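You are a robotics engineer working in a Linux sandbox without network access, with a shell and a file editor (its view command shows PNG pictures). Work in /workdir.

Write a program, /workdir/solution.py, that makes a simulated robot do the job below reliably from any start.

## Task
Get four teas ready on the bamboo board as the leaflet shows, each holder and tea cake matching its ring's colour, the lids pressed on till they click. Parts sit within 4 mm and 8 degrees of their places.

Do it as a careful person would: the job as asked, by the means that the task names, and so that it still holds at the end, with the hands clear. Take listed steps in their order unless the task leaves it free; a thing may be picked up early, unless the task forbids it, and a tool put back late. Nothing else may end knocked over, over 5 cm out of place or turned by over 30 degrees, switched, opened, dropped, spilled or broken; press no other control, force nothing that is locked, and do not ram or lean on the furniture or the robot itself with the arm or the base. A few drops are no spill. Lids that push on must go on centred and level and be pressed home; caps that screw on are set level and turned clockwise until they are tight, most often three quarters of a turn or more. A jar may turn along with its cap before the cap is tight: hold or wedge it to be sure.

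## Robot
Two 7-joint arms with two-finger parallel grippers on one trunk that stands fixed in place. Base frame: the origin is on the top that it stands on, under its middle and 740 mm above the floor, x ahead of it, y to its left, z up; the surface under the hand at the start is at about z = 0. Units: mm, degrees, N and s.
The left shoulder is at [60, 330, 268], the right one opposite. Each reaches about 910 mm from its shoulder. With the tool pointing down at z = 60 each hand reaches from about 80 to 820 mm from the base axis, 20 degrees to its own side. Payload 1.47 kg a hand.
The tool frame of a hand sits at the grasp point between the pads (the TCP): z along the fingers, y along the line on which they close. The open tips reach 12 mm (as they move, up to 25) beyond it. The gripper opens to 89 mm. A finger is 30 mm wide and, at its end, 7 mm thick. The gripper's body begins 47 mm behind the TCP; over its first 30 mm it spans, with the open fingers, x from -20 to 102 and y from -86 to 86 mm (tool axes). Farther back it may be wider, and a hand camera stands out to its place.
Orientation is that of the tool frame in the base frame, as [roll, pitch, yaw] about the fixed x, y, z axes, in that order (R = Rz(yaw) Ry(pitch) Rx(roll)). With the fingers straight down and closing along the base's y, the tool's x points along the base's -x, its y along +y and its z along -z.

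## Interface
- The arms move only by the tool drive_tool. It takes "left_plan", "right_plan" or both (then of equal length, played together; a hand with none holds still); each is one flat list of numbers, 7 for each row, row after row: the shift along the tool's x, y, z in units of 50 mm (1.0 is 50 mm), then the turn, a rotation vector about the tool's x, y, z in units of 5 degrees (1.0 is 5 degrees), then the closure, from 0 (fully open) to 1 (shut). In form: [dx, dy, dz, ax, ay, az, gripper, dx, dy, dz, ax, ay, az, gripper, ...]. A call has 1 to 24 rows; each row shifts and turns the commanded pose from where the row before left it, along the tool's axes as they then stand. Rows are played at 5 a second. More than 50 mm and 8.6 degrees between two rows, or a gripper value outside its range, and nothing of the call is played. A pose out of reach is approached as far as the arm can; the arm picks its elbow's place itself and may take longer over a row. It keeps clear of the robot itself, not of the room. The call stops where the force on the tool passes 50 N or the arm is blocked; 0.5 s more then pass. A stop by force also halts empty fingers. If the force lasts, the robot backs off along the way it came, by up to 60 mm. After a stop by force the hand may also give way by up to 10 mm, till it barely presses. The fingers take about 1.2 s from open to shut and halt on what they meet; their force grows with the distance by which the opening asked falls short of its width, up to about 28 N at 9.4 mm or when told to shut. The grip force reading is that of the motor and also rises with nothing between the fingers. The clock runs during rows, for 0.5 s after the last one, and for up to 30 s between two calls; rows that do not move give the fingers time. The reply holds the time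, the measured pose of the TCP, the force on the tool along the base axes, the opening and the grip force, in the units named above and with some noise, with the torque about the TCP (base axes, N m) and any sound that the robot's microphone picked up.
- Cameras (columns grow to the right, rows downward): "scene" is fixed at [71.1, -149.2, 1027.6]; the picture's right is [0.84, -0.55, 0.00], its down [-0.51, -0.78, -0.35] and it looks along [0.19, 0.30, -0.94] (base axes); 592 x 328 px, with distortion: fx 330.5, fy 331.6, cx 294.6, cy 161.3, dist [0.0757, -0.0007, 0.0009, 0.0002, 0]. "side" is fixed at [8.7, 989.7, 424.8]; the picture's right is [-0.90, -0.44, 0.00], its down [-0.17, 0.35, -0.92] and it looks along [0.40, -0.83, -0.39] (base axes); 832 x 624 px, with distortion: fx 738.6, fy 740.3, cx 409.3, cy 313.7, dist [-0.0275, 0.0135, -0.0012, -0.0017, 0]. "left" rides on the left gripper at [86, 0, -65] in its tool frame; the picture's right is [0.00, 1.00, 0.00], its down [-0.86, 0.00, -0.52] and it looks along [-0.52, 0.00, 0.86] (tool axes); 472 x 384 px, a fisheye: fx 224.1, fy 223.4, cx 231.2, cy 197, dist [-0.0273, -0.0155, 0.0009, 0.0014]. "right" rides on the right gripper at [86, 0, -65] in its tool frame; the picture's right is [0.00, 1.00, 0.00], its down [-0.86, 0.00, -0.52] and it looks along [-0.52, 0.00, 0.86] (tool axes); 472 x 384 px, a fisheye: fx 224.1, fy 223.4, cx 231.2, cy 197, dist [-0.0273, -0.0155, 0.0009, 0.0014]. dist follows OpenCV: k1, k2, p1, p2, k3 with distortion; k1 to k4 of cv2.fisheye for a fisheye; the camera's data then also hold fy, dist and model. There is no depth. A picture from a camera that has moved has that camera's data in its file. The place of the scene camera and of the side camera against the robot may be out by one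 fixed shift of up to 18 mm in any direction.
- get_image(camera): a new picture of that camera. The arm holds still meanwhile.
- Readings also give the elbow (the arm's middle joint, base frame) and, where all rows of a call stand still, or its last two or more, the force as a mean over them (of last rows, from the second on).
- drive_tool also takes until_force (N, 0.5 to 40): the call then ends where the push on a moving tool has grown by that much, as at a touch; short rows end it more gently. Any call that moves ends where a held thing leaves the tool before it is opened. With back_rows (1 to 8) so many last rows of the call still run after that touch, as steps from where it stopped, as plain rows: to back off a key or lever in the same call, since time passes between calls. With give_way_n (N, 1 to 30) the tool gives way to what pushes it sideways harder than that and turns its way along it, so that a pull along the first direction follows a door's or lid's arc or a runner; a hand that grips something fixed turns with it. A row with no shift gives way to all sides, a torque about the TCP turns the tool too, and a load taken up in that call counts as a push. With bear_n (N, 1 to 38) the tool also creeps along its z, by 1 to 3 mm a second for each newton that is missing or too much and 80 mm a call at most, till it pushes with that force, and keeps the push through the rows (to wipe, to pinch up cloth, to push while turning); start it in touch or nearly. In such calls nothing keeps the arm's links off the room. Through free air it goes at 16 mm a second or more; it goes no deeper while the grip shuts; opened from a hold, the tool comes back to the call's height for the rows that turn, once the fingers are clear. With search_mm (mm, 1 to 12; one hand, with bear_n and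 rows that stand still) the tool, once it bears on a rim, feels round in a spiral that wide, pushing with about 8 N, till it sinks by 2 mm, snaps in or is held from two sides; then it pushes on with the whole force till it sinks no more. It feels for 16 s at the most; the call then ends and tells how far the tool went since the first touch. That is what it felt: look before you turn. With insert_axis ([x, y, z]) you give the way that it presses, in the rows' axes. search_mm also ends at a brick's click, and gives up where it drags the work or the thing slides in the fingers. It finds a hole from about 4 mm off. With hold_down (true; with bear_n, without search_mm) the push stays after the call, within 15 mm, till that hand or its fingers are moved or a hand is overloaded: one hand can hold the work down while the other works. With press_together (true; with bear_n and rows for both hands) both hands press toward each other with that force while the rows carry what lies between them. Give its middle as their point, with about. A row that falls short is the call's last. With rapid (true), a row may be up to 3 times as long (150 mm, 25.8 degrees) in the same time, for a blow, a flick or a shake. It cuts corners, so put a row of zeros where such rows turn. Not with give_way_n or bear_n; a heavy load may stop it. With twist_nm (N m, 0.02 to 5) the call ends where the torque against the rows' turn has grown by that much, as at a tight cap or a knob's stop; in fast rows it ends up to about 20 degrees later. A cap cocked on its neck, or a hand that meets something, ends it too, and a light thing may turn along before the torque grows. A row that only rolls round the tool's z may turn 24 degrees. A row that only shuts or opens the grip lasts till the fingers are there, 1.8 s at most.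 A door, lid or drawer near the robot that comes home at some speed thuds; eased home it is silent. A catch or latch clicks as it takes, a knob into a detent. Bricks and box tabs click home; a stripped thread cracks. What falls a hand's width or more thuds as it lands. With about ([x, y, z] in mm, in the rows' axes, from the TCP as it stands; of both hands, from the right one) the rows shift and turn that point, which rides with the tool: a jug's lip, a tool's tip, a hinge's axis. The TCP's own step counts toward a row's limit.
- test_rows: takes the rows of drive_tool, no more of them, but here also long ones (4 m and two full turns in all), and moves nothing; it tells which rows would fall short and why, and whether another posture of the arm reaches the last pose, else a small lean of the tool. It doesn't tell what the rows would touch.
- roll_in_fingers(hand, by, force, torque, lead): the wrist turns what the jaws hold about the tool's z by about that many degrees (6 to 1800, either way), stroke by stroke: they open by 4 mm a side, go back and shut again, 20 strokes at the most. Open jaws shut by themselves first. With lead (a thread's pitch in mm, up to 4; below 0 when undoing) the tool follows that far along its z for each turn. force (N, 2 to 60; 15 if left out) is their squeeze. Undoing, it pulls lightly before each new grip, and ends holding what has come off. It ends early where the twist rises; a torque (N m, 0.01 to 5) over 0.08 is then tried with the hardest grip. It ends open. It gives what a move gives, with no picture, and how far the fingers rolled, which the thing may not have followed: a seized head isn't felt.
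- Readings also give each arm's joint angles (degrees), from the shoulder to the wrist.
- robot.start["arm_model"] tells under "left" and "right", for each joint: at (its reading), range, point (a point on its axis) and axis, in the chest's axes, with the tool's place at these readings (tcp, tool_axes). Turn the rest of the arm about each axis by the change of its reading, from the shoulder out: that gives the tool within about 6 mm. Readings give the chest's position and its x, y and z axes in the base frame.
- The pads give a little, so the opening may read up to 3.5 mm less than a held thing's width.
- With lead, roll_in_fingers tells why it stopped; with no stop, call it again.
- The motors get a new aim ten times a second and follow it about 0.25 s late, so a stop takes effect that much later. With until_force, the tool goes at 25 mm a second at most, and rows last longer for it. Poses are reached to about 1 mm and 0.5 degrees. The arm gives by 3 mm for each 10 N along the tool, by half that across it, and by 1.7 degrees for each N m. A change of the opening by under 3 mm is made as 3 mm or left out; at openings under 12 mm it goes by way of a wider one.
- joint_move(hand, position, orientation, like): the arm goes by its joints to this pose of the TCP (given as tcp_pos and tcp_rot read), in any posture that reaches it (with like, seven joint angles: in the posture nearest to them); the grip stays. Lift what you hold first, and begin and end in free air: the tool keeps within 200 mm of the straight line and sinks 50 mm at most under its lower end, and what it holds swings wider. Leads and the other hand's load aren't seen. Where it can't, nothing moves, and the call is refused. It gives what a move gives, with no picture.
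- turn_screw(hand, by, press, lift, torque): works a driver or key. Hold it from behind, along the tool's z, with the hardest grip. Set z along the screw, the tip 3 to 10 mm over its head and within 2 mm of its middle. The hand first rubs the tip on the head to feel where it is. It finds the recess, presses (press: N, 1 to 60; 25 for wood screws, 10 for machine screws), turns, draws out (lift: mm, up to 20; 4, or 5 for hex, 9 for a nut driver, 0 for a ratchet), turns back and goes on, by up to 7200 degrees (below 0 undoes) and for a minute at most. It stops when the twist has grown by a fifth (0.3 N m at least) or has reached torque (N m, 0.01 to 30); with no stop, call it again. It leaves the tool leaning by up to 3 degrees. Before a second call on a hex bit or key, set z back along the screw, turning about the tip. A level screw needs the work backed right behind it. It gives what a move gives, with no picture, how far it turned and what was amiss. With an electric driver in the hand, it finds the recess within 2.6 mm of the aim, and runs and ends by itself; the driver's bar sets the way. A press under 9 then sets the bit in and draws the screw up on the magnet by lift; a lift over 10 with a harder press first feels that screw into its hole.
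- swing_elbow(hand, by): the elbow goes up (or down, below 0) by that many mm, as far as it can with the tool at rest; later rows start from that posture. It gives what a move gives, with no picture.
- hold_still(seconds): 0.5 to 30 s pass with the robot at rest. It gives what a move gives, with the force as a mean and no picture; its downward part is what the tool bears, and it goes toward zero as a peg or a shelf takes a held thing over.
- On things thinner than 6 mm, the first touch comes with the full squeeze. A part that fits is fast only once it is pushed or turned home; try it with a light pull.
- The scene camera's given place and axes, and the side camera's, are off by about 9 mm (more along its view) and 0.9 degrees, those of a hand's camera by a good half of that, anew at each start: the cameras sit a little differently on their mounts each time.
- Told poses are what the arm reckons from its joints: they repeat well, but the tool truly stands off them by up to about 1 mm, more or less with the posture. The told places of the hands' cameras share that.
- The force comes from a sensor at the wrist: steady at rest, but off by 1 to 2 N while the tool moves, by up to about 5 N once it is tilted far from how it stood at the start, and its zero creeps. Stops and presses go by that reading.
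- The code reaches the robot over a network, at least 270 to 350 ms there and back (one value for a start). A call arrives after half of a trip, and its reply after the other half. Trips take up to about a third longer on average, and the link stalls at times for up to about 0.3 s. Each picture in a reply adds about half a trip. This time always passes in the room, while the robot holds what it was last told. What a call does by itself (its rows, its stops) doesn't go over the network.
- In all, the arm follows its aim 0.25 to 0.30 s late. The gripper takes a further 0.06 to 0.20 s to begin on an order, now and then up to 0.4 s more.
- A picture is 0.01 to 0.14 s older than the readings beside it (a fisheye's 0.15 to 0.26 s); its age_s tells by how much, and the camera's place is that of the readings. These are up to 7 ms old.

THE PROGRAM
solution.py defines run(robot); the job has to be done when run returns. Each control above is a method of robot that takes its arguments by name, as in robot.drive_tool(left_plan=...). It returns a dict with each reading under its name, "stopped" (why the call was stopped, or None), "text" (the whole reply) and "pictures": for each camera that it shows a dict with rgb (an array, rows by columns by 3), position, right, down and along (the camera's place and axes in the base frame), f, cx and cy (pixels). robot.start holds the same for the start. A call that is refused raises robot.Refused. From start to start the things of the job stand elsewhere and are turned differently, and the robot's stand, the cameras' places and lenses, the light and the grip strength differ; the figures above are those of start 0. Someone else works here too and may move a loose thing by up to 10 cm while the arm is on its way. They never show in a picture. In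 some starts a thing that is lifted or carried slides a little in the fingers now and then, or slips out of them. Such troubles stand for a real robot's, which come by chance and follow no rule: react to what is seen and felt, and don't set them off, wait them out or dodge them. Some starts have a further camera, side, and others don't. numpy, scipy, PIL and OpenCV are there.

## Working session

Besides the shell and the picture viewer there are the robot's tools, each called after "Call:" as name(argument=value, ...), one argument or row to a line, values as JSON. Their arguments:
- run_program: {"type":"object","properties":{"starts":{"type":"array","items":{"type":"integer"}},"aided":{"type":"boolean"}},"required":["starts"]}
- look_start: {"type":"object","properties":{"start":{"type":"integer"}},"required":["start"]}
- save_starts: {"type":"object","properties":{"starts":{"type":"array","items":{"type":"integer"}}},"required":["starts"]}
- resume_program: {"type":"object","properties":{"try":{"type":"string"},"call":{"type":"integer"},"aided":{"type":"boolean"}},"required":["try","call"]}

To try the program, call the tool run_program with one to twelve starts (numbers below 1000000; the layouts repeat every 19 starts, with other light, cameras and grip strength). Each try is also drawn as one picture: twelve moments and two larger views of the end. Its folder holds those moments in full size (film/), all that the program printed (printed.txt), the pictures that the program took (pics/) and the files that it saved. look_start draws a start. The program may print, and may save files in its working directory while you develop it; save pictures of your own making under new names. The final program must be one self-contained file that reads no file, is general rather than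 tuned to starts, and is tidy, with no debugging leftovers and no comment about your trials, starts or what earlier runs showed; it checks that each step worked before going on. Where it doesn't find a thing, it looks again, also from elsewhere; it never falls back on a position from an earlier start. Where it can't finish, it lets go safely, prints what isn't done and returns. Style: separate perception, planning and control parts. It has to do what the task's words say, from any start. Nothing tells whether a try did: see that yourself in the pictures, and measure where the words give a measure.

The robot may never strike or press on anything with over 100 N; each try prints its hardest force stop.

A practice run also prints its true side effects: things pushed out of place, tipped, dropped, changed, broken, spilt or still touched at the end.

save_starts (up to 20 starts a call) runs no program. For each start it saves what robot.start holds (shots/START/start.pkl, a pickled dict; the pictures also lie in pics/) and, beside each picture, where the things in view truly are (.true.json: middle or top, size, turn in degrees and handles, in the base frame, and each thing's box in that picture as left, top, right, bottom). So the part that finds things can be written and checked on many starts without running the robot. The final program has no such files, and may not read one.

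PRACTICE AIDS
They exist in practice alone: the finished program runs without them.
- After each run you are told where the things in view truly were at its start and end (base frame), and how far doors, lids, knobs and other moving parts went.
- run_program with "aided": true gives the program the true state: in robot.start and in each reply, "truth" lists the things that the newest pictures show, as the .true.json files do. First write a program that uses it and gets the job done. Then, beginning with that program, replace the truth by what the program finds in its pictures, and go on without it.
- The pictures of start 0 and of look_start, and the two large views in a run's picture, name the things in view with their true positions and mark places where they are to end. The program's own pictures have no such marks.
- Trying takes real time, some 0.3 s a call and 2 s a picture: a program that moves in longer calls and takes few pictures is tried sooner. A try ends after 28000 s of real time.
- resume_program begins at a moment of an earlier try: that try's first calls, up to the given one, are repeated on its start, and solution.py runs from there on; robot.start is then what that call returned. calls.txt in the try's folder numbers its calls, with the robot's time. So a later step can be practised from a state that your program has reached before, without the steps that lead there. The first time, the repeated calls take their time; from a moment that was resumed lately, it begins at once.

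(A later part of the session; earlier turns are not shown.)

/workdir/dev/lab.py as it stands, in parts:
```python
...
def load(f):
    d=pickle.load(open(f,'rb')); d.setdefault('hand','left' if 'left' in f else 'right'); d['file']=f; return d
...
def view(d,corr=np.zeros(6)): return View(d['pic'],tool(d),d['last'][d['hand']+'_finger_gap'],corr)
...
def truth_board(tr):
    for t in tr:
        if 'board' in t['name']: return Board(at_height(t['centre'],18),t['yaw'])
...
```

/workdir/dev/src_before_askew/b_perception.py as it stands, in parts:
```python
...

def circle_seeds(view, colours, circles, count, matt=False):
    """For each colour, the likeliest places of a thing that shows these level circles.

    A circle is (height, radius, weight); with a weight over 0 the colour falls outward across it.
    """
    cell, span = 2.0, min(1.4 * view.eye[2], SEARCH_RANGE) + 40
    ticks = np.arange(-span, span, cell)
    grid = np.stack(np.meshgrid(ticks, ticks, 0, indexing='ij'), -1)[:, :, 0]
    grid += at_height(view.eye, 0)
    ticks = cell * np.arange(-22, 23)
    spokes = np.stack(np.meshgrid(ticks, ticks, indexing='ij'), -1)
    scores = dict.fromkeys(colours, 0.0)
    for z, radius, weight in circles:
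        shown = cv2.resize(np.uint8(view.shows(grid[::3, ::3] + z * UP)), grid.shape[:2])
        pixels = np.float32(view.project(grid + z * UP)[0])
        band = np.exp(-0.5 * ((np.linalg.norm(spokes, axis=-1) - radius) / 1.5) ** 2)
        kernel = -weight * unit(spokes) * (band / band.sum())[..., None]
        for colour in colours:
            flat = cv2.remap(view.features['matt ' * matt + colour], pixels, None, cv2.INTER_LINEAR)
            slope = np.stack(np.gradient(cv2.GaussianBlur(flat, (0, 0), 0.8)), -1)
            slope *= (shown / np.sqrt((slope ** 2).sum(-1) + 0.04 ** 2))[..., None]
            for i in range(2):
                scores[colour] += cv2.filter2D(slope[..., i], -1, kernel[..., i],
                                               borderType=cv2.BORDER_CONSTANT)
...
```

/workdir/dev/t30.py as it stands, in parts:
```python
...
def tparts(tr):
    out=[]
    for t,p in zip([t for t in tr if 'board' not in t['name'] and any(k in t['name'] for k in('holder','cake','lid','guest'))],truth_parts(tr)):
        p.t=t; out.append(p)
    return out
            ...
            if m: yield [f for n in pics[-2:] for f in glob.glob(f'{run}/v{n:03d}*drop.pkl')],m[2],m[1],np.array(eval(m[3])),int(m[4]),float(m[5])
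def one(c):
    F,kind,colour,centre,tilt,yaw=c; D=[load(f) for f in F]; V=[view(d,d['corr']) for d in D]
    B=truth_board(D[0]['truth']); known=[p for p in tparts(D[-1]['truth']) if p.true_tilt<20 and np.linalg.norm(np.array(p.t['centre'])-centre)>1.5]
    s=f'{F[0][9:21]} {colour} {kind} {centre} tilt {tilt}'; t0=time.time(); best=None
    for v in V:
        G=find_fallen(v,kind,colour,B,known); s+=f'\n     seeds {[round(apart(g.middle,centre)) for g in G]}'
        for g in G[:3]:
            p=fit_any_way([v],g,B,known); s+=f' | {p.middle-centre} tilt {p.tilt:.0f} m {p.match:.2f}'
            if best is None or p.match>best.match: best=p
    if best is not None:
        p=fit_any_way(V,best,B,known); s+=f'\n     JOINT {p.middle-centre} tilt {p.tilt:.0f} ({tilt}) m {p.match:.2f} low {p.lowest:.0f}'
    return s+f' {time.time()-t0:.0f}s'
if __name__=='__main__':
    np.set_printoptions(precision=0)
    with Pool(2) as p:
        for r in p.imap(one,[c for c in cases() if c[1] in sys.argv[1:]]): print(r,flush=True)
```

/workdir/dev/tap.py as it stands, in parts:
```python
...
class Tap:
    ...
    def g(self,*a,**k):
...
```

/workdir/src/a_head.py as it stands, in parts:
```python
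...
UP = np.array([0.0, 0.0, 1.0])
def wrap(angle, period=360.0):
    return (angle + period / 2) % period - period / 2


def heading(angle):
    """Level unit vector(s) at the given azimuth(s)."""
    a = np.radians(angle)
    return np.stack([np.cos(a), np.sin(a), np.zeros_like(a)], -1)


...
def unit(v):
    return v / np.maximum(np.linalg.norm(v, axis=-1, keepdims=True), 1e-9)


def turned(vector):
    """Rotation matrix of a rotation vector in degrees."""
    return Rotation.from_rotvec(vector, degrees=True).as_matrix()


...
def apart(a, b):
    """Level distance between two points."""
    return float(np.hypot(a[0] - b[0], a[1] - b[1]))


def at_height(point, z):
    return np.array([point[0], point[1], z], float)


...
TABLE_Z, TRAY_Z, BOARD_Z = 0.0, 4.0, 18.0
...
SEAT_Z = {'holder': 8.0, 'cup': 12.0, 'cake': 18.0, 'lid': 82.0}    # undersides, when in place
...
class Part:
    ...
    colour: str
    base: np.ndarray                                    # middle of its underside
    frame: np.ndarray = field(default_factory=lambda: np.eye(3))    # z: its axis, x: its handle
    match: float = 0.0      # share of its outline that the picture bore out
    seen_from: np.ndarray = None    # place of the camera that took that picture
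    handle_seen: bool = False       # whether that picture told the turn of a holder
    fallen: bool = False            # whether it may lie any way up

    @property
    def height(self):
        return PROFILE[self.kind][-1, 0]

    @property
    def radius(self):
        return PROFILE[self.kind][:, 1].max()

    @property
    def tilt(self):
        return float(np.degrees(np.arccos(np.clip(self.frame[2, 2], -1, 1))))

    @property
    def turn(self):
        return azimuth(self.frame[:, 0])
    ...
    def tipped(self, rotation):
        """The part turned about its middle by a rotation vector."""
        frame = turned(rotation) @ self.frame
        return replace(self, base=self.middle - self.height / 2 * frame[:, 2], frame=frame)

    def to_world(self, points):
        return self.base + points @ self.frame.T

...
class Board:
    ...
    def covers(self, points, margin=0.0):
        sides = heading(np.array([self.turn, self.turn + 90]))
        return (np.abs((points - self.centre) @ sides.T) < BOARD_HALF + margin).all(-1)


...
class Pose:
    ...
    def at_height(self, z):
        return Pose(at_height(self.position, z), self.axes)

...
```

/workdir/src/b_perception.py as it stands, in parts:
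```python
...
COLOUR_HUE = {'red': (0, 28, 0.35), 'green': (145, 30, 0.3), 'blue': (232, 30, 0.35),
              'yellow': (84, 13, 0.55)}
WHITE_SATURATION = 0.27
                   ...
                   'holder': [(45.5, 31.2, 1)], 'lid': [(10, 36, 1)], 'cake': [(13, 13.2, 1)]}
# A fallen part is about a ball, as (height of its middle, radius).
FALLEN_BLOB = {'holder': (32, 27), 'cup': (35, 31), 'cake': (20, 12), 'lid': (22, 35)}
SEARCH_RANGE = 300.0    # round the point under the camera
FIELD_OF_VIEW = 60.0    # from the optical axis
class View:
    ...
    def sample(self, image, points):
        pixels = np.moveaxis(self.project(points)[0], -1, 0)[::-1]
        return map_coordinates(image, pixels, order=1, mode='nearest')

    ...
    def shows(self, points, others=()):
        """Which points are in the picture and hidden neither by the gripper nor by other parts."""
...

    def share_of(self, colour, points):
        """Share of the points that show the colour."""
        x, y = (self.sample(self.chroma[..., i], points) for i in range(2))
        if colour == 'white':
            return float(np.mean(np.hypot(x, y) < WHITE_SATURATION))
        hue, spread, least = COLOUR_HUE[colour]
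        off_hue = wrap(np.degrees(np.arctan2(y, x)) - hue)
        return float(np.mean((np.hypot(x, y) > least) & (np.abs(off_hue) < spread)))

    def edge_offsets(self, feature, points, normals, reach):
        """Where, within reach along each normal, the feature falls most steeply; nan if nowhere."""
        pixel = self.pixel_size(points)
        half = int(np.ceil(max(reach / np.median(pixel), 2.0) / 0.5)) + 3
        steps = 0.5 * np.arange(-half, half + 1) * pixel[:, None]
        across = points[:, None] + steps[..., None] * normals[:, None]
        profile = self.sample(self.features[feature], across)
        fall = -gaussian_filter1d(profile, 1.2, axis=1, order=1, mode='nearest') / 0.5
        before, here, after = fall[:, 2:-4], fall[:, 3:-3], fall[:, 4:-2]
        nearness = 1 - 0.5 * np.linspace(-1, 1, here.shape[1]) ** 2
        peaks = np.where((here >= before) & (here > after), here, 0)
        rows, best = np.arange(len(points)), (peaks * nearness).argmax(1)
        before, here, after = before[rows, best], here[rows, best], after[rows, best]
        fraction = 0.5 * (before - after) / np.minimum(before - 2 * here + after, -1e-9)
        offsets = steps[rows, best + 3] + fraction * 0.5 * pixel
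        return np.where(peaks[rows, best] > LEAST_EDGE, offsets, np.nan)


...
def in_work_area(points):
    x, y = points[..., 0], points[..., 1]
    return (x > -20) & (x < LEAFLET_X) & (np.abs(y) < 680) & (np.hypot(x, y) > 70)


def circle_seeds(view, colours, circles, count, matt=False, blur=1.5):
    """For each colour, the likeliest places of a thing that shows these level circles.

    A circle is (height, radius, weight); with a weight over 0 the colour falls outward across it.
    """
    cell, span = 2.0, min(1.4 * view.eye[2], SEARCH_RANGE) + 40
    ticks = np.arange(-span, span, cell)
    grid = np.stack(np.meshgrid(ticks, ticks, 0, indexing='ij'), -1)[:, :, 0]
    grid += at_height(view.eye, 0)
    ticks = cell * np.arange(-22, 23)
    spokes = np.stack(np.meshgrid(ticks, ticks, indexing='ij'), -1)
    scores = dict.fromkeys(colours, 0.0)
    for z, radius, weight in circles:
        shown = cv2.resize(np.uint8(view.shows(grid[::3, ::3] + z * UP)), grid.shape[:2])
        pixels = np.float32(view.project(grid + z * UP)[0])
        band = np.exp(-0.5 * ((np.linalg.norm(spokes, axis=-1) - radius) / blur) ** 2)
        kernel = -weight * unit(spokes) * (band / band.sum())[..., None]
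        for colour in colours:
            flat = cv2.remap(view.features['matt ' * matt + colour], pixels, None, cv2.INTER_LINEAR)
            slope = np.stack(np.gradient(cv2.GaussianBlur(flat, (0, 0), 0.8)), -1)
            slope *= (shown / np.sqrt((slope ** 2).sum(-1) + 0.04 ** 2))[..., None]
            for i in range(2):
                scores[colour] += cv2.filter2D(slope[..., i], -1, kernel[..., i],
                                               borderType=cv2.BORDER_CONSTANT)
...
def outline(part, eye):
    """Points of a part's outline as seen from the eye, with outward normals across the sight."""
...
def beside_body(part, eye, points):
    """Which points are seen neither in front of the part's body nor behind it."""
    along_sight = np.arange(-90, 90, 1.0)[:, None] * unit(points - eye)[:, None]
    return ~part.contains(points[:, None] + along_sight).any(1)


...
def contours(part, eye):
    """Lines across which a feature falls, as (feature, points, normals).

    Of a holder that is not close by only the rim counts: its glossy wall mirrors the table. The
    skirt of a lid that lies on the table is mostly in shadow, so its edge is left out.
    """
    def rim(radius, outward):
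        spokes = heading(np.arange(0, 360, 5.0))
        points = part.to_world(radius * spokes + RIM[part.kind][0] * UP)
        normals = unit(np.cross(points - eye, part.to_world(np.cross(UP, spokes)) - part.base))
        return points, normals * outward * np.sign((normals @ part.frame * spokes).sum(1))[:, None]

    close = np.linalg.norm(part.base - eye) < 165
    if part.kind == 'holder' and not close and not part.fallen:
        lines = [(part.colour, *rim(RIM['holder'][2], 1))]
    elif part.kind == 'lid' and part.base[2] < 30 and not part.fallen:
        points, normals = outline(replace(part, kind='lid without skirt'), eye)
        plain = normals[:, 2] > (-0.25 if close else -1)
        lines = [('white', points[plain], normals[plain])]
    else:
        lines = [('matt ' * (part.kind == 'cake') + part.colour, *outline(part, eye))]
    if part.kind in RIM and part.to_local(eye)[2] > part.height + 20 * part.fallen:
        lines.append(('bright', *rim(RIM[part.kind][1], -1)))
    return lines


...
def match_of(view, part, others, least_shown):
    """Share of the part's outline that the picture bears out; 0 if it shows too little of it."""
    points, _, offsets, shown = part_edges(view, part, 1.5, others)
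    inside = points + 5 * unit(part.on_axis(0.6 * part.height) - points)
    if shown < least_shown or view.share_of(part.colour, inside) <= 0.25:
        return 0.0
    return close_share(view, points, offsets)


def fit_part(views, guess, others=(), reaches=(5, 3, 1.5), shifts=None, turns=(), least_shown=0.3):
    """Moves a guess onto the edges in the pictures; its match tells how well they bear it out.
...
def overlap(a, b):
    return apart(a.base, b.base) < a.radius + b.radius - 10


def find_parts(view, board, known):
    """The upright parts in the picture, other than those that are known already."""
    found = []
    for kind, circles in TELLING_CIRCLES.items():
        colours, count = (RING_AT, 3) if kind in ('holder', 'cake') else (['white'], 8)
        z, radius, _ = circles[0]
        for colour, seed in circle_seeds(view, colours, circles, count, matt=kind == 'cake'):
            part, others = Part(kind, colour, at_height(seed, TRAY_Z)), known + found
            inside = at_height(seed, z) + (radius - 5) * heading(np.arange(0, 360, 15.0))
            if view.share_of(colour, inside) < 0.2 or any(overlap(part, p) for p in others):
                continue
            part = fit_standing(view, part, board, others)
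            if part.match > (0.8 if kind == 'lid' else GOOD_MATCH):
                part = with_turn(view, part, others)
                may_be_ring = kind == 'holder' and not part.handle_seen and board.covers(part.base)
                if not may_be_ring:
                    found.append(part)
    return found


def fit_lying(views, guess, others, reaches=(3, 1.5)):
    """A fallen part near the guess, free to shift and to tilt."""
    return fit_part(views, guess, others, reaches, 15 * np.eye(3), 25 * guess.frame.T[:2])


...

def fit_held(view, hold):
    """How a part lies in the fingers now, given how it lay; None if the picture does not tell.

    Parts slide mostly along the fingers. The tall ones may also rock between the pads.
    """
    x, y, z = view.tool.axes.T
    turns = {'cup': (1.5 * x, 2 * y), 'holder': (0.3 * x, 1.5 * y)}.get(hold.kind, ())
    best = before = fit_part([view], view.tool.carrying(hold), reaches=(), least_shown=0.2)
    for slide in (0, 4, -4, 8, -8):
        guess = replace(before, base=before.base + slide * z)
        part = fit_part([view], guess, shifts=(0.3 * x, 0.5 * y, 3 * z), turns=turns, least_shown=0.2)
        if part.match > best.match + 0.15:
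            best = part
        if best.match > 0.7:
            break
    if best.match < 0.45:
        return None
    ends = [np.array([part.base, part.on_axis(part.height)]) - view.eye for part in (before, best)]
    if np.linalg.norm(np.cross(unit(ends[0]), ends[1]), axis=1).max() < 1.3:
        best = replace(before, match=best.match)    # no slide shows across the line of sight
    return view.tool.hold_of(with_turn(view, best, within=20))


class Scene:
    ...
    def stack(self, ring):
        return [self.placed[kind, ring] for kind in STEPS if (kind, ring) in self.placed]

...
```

```bash
cd /workdir && python3 - <<'E'
p='src/b_perception.py'; s=open(p).read()
s=s.replace("def circle_seeds(view, colours, circles, count, matt=False, blur=1.5):","def circle_seeds(view, colours, circles, count, matt=False):")
s=s.replace("- radius) / blur) ** 2)","- radius) / 1.5) ** 2)")
s=s.replace('''# A fallen part is about a ball, as (height of its middle, radius).
FALLEN_BLOB = {'holder': (32, 27), 'cup': (35, 31), 'cake': (20, 12), 'lid': (22, 35)}
''','''LYING_HEIGHT = {'holder': 24, 'cup': 30, 'cake': 12, 'lid': 10}    # of a fallen part's middle
''')
old=s[s.index("def fit_lying("):s.index("def fit_held(")]
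new='''def fallen_guesses(view, model, board, known, count=8):
    """The likeliest poses of a fallen part, from its silhouettes at all slants and turns."""
    step = model.radius / 8
    ticks = np.arange(-SEARCH_RANGE, SEARCH_RANGE, step)
    grid = np.stack(np.meshgrid(ticks, ticks, 0, indexing='ij'), -1)[:, :, 0]
    grid += at_height(view.eye, LYING_HEIGHT[model.kind])
    grid[..., 2] += np.where(board.covers(grid), BOARD_Z, TRAY_Z)
    tried = in_work_area(grid) & (unit(view.eye - grid)[..., 2] > 0.6)
    tried[tried] = view.has_colour(model.colour, grid[tried])
    tried[tried] = view.shows(grid[tried])
    if not tried.any():
        return []

    sights = unit(grid[tried] - view.eye)
    sideways = unit(np.cross(sights, (1, 0, 0)))
    fan = heading(np.arange(0, 360, 10.0))
    spokes = fan[:, :2] @ np.stack([sideways, np.cross(sights, sideways)], 1)
    radii = step * np.arange(1, 15)[:, None]
    points = np.float32(grid[tried][:, None, None] + radii * spokes[:, :, None])
    profile = view.sample(view.features[model.feature], points)
    fall = profile[..., :-2] - profile[..., 2:]
    fall = np.fft.rfft(fall / np.hypot(fall, 0.25), axis=1)

    slants, scores = (0, 30, 50, 70, 90), []
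    for slant in slants:
        part = model.tipped((0, slant, 0))
        beside = beside_body(part, 1e4 * UP, part.middle + (radii * fan[:, None]).reshape(-1, 3))
        edge = np.diff(beside.reshape(len(fan), -1)).astype(float)
        edge = np.fft.rfft(edge[:, 1:] + edge[:, :-1], axis=0)
        scores.append(np.fft.irfft((fall * edge.conj()).sum(2), axis=1))
    scores = np.hstack(scores)
    best = np.zeros(tried.shape)
    best[tried] = scores.max(1)
    peaks = np.flatnonzero((best == maximum_filter(best, 5))[tried])
    guesses = []
    for i in peaks[np.argsort(-best[tried][peaks])]:
        slant, turn = divmod(scores[i].argmax(), len(fan))
        middle = grid[tried][i]
        if len(guesses) < 2 * count and not any(is_at(part, middle, view.eye) for part in known):
            across, along = np.sin(np.radians(slants[slant])), np.cos(np.radians(slants[slant]))
            guesses += [model.lying(middle, across * spokes[i, turn] + sign * along * sights[i])
                        for sign in (-1, 1)]
    return guesses


def is_at(part, point, eye):
    return np.linalg.norm(np.cross(unit(point - eye), part.middle - eye)) < 0.4 * part.radius


def fit_fallen(views, guesses, board, known):
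    """The best fit to the pictures that one of the guesses leads to, free to shift and to tilt."""
    def fitted(guess, reaches):
        others = [part for part in known if apart(part.middle, guess.middle) < 140]
        return fit_part(views, guess, others, reaches, 15 * np.eye(3), 25 * guess.frame.T[:2])

    def merit(part):
        rests_on = (SEAT_Z['holder'], BOARD_Z) if board.covers(part.middle, 15) else (0, TRAY_Z)
        sunk, afloat = rests_on[0] - part.lowest, part.lowest - rests_on[1]
        return part.match - np.clip(sunk - 3, 0, 50) / 30 - np.clip(afloat - 3, 0, 10) / 60

    fits = sorted((fitted(guess, guess.radius / np.array([4, 4, 8])) for guess in guesses), key=merit)
    return max((fitted(fit, (4, 3, 2, 1.5)) for fit in fits[-6:]), key=merit, default=None)


def all_ways_up(part):
    return [part] + [part.lying(part.middle, turned(tilt * hinge) @ UP)
                     for tilt, count in ((0, 1), (40, 6), (80, 10), (125, 8), (180, 1))
                     for hinge in heading(np.arange(count) * 360 / count)]


'''
s=s.replace(old,new)
old=s[s.index("    def share_of("):s.index("    def edge_offsets(")]
new='''    def has_colour(self, colour, points):
        x, y = (self.sample(self.chroma[..., i], points) for i in range(2))
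        if colour == 'white':
            return np.hypot(x, y) < WHITE_SATURATION
        hue, spread, least = COLOUR_HUE[colour]
        off_hue = wrap(np.degrees(np.arctan2(y, x)) - hue)
        return (np.hypot(x, y) > least) & (np.abs(off_hue) < spread)

'''
s=s.replace(old,new)
s=s.replace("view.share_of(part.colour, inside) <= 0.25","view.has_colour(part.colour, inside).mean() <= 0.25").replace("view.share_of(colour, inside) < 0.2 or any(overlap(part, p) for p in others):","view.has_colour(colour, inside).mean() < 0.2 or any(overlap(part, p) for p in others):")
s=s.replace("""[('matt ' * (part.kind == 'cake') + part.colour, *outline(part, eye))]""","[(part.feature, *outline(part, eye))]")
open(p,'w').write(s)
p='src/a_head.py'; s=open(p).read()
s=s.replace('''    def to_world(self, points):''','''    def lying(self, middle, axis):
        """The part with its middle there and its axis along that unit vector."""
        across = unit(np.cross((0.6, 0.8, 0), axis))
        frame = np.column_stack([across, np.cross(axis, across), axis])
        return replace(self, base=middle - self.height / 2 * axis, frame=frame)

    def to_world(self, points):''')
s=s.replace('''    @property
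    def middle(self):''','''    @property
    def feature(self):
        """What it stands out by in a picture."""
        return 'matt ' * (self.kind == 'cake') + self.colour

    @property
    def middle(self):''')
open(p,'w').write(s)
p='dev/t30.py'; s=open(p).read()
old=s[s.index("def one("):s.index("if __name__")]
new='''def one(c):
    F,kind,colour,centre,tilt,yaw=c; D=[load(f) for f in F]; V=[view(d,d['corr']) for d in D]
    T=tparts(D[-1]['truth']); oth=[p for p in T if np.linalg.norm(np.array(p.t['centre'])-centre)>1.5]
    B=truth_board(D[0]['truth']); known=[p if p.true_tilt<20 else p.lying(np.array(p.t['centre'],float),UP) for p in oth]
    s=f'{F[0][9:21]} {colour} {kind} {centre} tilt {tilt}'; t0=time.time(); best=None
    for v in V:
        G=fallen_guesses(v,Part(kind,colour,np.zeros(3),fallen=True),B,known); s+=f'\\n     seeds {[round(apart(g.middle,centre)) for g in G[::2]]}'
        p=fit_fallen([v],G,B,known)
        if p: s+=f' | {p.middle-centre} tilt {p.tilt:.0f} m {p.match:.2f}'
        if p and (best is None or p.match>best.match): best=p
    if best is not None:
        p=fit_fallen(V,all_ways_up(best),B,known); s+=f'\\n     JOINT {p.middle-centre} tilt {p.tilt:.0f} ({tilt}) m {p.match:.2f} low {p.lowest:.0f}'
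    return s+f' {time.time()-t0:.0f}s'
'''
open(p,'w').write(s.replace(old,new))
E
python3 dev/build.py tap; OMP_NUM_THREADS=1 python3 dev/t30.py cup
```

```text
start0/v039_ white cup [312.  32.  55.] tilt 0
     seeds [141, 287, 296, 6, 36, 199, 189, 326] | [ 0.  1. -1.] tilt 1 m 0.78
     seeds [287, 327, 282, 303, 315, 331, 251, 101] | [ 41. 275. -14.] tilt 120 m 0.74
     JOINT [ 0.  1. -1.] tilt 1 (0) m 0.76 low 17 5s
start0/v045_ white cup [ 311. -128.   32.] tilt 80
     seeds [2, 103, 118, 106, 281, 193, 144, 140] | [ 1. -2. -6.] tilt 71 m 0.58
     seeds [113, 1, 224, 270, 128, 217, 233, 98] | [-1. -0. -3.] tilt 87 m 0.90
     JOINT [-1.  0. -0.] tilt 80 (80) m 0.77 low 4 7s
start0/v051_ white cup [398. 343.  32.] tilt 80
     seeds [1, 194, 65, 189, 43, 21, 235, 170] | [-1. -0. -2.] tilt 74 m 0.92
     seeds [224, 197, 226, 293, 206, 2, 191, 172] | [-1.  1. -4.] tilt 81 m 0.77
     JOINT [-1.  0. -2.] tilt 80 (80) m 0.84 low 2 6s
start0/v057_ white cup [325. 309.  50.] tilt 8
     seeds [112, 275, 253, 225, 231, 296, 98, 242] | [-262.  -50.    4.] tilt 158 m 0.68
     seeds [140, 185, 115, 173, 172, 247, 166, 70] | [-109.   18.   -2.] tilt 112 m 0.55
     JOINT [-272.  -51.   -5.] tilt 159 (8) m 0.38 low -2 5s
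start2/v039_ white cup [106. -23.  28.] tilt 80
     seeds [6, 280, 18, 35, 426, 419, 332, 124] | [ 349. -183.   22.] tilt 145 m 0.62
     seeds [8, 274, 348, 363, 384, 426, 358, 428] | [122. 244.   9.] tilt 127 m 0.62
     JOINT [115. 248.  11.] tilt 73 (80) m 0.24 low 7 7s
start2/v045_ white cup [230. -67.  55.] tilt 0
     seeds [34, 243, 39, 28, 268, 123, 15, 85] | [ 176. -126.   -7.] tilt 15 m 0.41
     seeds [155, 280, 265, 25, 218, 378, 137, 261] | [ -4. 277. -20.] tilt 83 m 0.56
     JOINT [ -5. 280. -23.] tilt 84 (0) m 0.28 low 2 6s
start2/v051_ white cup [332. 144.  44.] tilt 83
     seeds [296, 2, 262, 288, 275, 273, 292, 307] | [-0. -1. -1.] tilt 83 m 0.93
     seeds [2, 27, 159, 130, 319, 296, 23, 161] | [-0.  0. -1.] tilt 84 m 0.74
     JOINT [-0. -0. -0.] tilt 83 (83) m 0.83 low 14 6s
start3/v038_ white cup [232. -66.  41.] tilt 70
     seeds [4, 17, 265, 265, 316, 26, 39, 316] | [-1.  1. -1.] tilt 72 m 0.90
     seeds [3, 259, 261, 19, 263, 283, 130, 151] | [-1.  1. -3.] tilt 73 m 0.83
     JOINT [-1.  1. -2.] tilt 73 (70) m 0.90 low 8 6s
start3/v044_ white cup [ 334. -309.   31.] tilt 81
     seeds [1, 112, 237, 47, 227, 228, 334, 237] | [ 1. -0. -3.] tilt 79 m 0.86
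     seeds [3, 72, 183, 193, 226, 243, 240, 234] | [ 0.  1. -5.] tilt 87 m 0.90
     JOINT [ 1.  0. -2.] tilt 80 (81) m 0.90 low 1 7s
start3/v050_ white cup [418.   4.  39.] tilt 101
     seeds [4, 206, 194, 441, 261, 431, 374, 433] | [ 6. -0.  3.] tilt 118 m 0.85
     seeds [5, 448, 438, 365, 280, 221, 232, 382] | [ 5. -1. -0.] tilt 115 m 0.97
     JOINT [ 6. -1. -3.] tilt 112 (101) m 0.80 low -9 5s
start4/v042_ white cup [ 475. -108.   32.] tilt 80
     seeds [3, 215, 245, 147, 134, 273, 295, 30] | [ 1. -2. -2.] tilt 81 m 0.98
     seeds [2, 215, 219, 218, 383, 234, 276, 238] | [ 0. -2. -2.] tilt 79 m 0.99
     JOINT [ 0. -1. -1.] tilt 79 (80) m 0.97 low 2 5s
start4/v048_ white cup [ 366. -170.   44.] tilt 11
     seeds [42, 11, 121, 111, 313, 348, 124, 94] | [ 1. -2. -2.] tilt 11 m 0.91
     seeds [117, 135, 37, 235, 295, 249, 230, 269] | [-14.  33.  12.] tilt 152 m 0.60
     JOINT [ 0. -1. -2.] tilt 10 (11) m 0.91 low 2 7s
start4/v054_ white cup [415. 271.  46.] tilt 18
     seeds [191, 225, 285, 180, 273, 202, 225, 7] | [ -1.   5. -11.] tilt 10 m 0.90
     seeds [8, 35, 213, 187, 199, 314, 208, 127] | [ 1. -1. -0.] tilt 18 m 0.83
     JOINT [ 1. -0. -1.] tilt 18 (18) m 0.86 low 3 6s
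start4/v060_ white cup [335. 343.  43.] tilt 53
     seeds [3, 239, 21, 262, 69, 59, 127, 132] | [-0. -1. -3.] tilt 54 m 0.72
     seeds [226, 140, 4, 28, 155, 129, 32, 280] | [-1.  0. -4.] tilt 54 m 0.75
     JOINT [-1. -1. -1.] tilt 54 (53) m 0.69 low 3 8s
```

```bash
cd /workdir && ls && ls src dev && wc -l src/*.py
```

```text
dev
pics
runs
shots
solution.py
src
start0
summ.py
summ2.py
dev:
base.py
build.py
cal0.py
cam.py
col.py
collect.py
core.py
e1.py
e2.py
e3.py
e4.py
e5.py
e6.py
e7.py
e8.py
e9.py
lab.py
mont.py
src_before_askew
t1.py
t10.py
t11.py
t12.py
t13.py
t14.py
t15.py
t16.py
t17.py
t18.py
t19.py
t2.py
t20.py
t21.py
t22.py
t23.py
t24.py
t25.py
t26.py
t27.py
t28.py
t29.py
t3.py
t30.py
t4.py
t5.py
t6.py
t7.py
t8.py
t9.py
tap.py

src:
a_head.py
b_perception.py
d_planning.py
e_control.py
f_job.py
  241 src/a_head.py
  666 src/b_perception.py
  238 src/d_planning.py
  158 src/e_control.py
  416 src/f_job.py
 1719 total
```

```bash
cd /workdir && cat src/a_head.py
```

```text
"""Gets four teas ready on the bamboo board, in the order of the leaflet.

Holders go into the rings of their colour with the handles to the right, cups into the holders,
tea cakes into the cups, and the lids are pressed on till they click.

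The file has five parts: what is known of the things, perception, planning, control, and the job.
Units are mm, degrees and N; positions are in the base frame unless said otherwise.
"""
from collections import Counter
from dataclasses import dataclass, field, replace
from itertools import islice

import cv2
import numpy as np
from scipy.ndimage import gaussian_filter1d, map_coordinates, maximum_filter
from scipy.spatial.transform import Rotation

UP = np.array([0.0, 0.0, 1.0])


def wrap(angle, period=360.0):
    return (angle + period / 2) % period - period / 2


def heading(angle):
    """Level unit vector(s) at the given azimuth(s)."""
    a = np.radians(angle)
    return np.stack([np.cos(a), np.sin(a), np.zeros_like(a)], -1)


def azimuth(v):
    return float(np.degrees(np.arctan2(v[1], v[0])))


def unit(v):
    return v / np.maximum(np.linalg.norm(v, axis=-1, keepdims=True), 1e-9)


def turned(vector):
    """Rotation matrix of a rotation vector in degrees."""
    return Rotation.from_rotvec(vector, degrees=True).as_matrix()


def rotation_vector(matrix):
    return Rotation.from_matrix(matrix).as_rotvec(degrees=True)


def apart(a, b):
    """Level distance between two points."""
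    return float(np.hypot(a[0] - b[0], a[1] - b[1]))


def at_height(point, z):
    return np.array([point[0], point[1], z], float)


# =================================================================================================
# The things: parts, board and gripper
# =================================================================================================

STEPS = ('holder', 'cup', 'cake', 'lid')
RESTS_ON = {'cup': 'holder', 'cake': 'cup', 'lid': 'cup'}
ALLOWED_SHIFT, ALLOWED_TURN = 4.0, 8.0

# Outline of each kind of part as (height, radius), from its underside up.
PROFILE = {
    'holder': np.array([(0, 25.0), (36, 30.3), (41, 31.3), (42, 30.8)]),
    'cup': np.array([(0, 21.9), (71.3, 31.8), (71.7, 33.8), (72.7, 34.3), (73.8, 33.6)]),
    'cake': np.array([(0, 12.2), (9, 13.2), (13, 11.9), (16.2, 9.2), (18.5, 6.0), (19.6, 1.0)]),
    'lid': np.array([(0, 36.0), (5.4, 36.0), (8, 26.5), (18.5, 25.0)]),
    'lid without skirt': np.array([(4.9, 36.0), (5.4, 36.0), (8, 26.5), (18.5, 25.0)]),
}
RIM = {'holder': (41.5, 28.8, 31.2), 'cup': (73.2, 31.6, 34.2)}     # height, inner and outer radius
# Middle line of a holder's handle: out at the top, round a bend and back.
HANDLE = np.array([(34, 0, 38.7), (39, 0, 38.4),
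                   *[(43.9 + 7 * np.sin(a), 0, 27.8 + 10.4 * np.cos(a))
                     for a in np.linspace(0, np.pi, 13)], (39, 0, 17.4), (34, 0, 17.4)])
HANDLE_RADIUS = 2.9

TABLE_Z, TRAY_Z, BOARD_Z = 0.0, 4.0, 18.0
BOARD_HALF = np.array([125.0, 105.0])
RING_AT = {'green': (-56, 52), 'yellow': (56, 52), 'red': (-56, -52), 'blue': (56, -52)}
RING_RADII = (31.0, 38.75)
PEDESTALS = ((60, 330), (60, -330))
LEAFLET_X, LEAFLET_SLOPE = 505.0, 0.5   # the leaflet stands behind this line and leans back
SEAT_Z = {'holder': 8.0, 'cup': 12.0, 'cake': 18.0, 'lid': 82.0}    # undersides, when in place
CUP_PLAY = 3.7      # how far a cup can shift from the middle of its ring, its holder with it


@dataclass(eq=False)
class Part:
    kind: str
    colour: str
    base: np.ndarray                                    # middle of its underside
    frame: np.ndarray = field(default_factory=lambda: np.eye(3))    # z: its axis, x: its handle
    match: float = 0.0      # share of its outline that the picture bore out
    seen_from: np.ndarray = None    # place of the camera that took that picture
    handle_seen: bool = False       # whether that picture told the turn of a holder
    fallen: bool = False            # whether it may lie any way up

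    @property
    def height(self):
        return PROFILE[self.kind][-1, 0]

    @property
    def radius(self):
        return PROFILE[self.kind][:, 1].max()

    @property
    def tilt(self):
        return float(np.degrees(np.arccos(np.clip(self.frame[2, 2], -1, 1))))

    @property
    def turn(self):
        return azimuth(self.frame[:, 0])

    @property
    def feature(self):
        """What it stands out by in a picture."""
        return 'matt ' * (self.kind == 'cake') + self.colour

    @property
    def middle(self):
        return self.on_axis(self.height / 2)

    @property
    def lowest(self):
        heights, radii = PROFILE[self.kind].T
        tilt = np.radians(self.tilt)
        return self.base[2] + np.min(heights * np.cos(tilt) - radii * np.sin(tilt))

    @property
    def seen_over(self):
        return np.linalg.norm(self.base - self.seen_from)

    def __str__(self):
        return f'{self.colour} {self.kind}'

    def on_axis(self, height):
        return self.base + height * self.frame[:, 2]

    def at_level(self, z):
        """The part moved along the line on which it was seen, till it stands at that height."""
        sight = self.on_axis(0.8 * self.height) - self.seen_from
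        return replace(self, base=self.base + (z - self.base[2]) * sight / sight[2])

    def tipped(self, rotation):
        """The part turned about its middle by a rotation vector."""
        frame = turned(rotation) @ self.frame
        return replace(self, base=self.middle - self.height / 2 * frame[:, 2], frame=frame)

    def lying(self, middle, axis):
        """The part with its middle there and its axis along that unit vector."""
        across = unit(np.cross((0.6, 0.8, 0), axis))
        frame = np.column_stack([across, np.cross(axis, across), axis])
        return replace(self, base=middle - self.height / 2 * axis, frame=frame)

    def to_world(self, points):
        return self.base + points @ self.frame.T

    def to_local(self, points):
        return (points - self.base) @ self.frame

    def contains(self, points):
        local = self.to_local(points)
        heights, radii = PROFILE[self.kind].T
        wall = np.interp(local[..., 2], heights, radii, left=0, right=0)
        return np.hypot(local[..., 0], local[..., 1]) < wall


@dataclass
class Board:
    centre: np.ndarray      # on its top
    turn: float             # azimuth of its long side, from the green ring to the yellow one

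    def ring(self, colour):
        x, y = RING_AT[colour]
        return self.centre + x * heading(self.turn) + y * heading(self.turn + 90)

    def covers(self, points, margin=0.0):
        sides = heading(np.array([self.turn, self.turn + 90]))
        return (np.abs((points - self.centre) @ sides.T) < BOARD_HALF + margin).all(-1)


UPRIGHT = np.diag([1.0, -1.0, -1.0])    # fingers down, the camera toward +x


@dataclass
class Pose:
    """Of a tool frame. Its turn is the azimuth of the camera's side, its lean a level rotation."""
    position: np.ndarray
    axes: np.ndarray

    @classmethod
    def of(cls, position, turn, lean=(0, 0, 0)):
        return cls(np.array(position, float), turned(turn * UP) @ turned(lean) @ UPRIGHT)

    @property
    def turn(self):
        *_, z, w = Rotation.from_matrix(self.axes @ UPRIGHT).as_quat()
        return wrap(2 * np.degrees(np.arctan2(z, w)))

    @property
    def lean(self):
        return rotation_vector(turned(-self.turn * UP) @ self.axes @ UPRIGHT)

    def shifted(self, shift):
        return Pose(self.position + shift, self.axes)

    def at_height(self, z):
        return Pose(at_height(self.position, z), self.axes)

    def hold_of(self, part):
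        """The part as it lies in the tool frame."""
        return replace(part, base=(part.base - self.position) @ self.axes,
                       frame=self.axes.T @ part.frame)

    def carrying(self, hold):
        """Where a part is that lies so in the tool frame."""
        return replace(hold, base=self.position + self.axes @ hold.base,
                       frame=self.axes @ hold.frame)


def tip_reach(gap):
    """How far the finger tips stand beyond the TCP: they swing on links as they close."""
    return np.sqrt(55.0 ** 2 - (gap / 2 - 9.0) ** 2) - 30.0


def gripper_boxes(gap):
    """Fingers, links and body as (low corner, high corner) in the tool frame."""
    tip, y = tip_reach(gap), gap / 2
    side = [((-15.5, y, tip - 45), (15.5, y + 7.5, tip)),
            ((-9, y, tip - 45), (9, y + 13, tip - 12)),
            ((-18, y, tip - 58), (18, y + 19, tip - 37)),
            ((-18, y, -80), (18, y + 42, tip - 50))]
    mirrored = [((a[0], -b[1], a[2]), (b[0], -a[1], b[2])) for a, b in side]
    return np.array(side + mirrored + [((-24, -56, -120), (24, 56, -44))], float)


CAMERA_AT = np.array([86.5, 0.0, -64.5])
CAMERA_AND_WRIST = np.array([((20, -20, -100), (108, 20, -50)), ((-45, -45, -260), (45, 45, -120))])
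```

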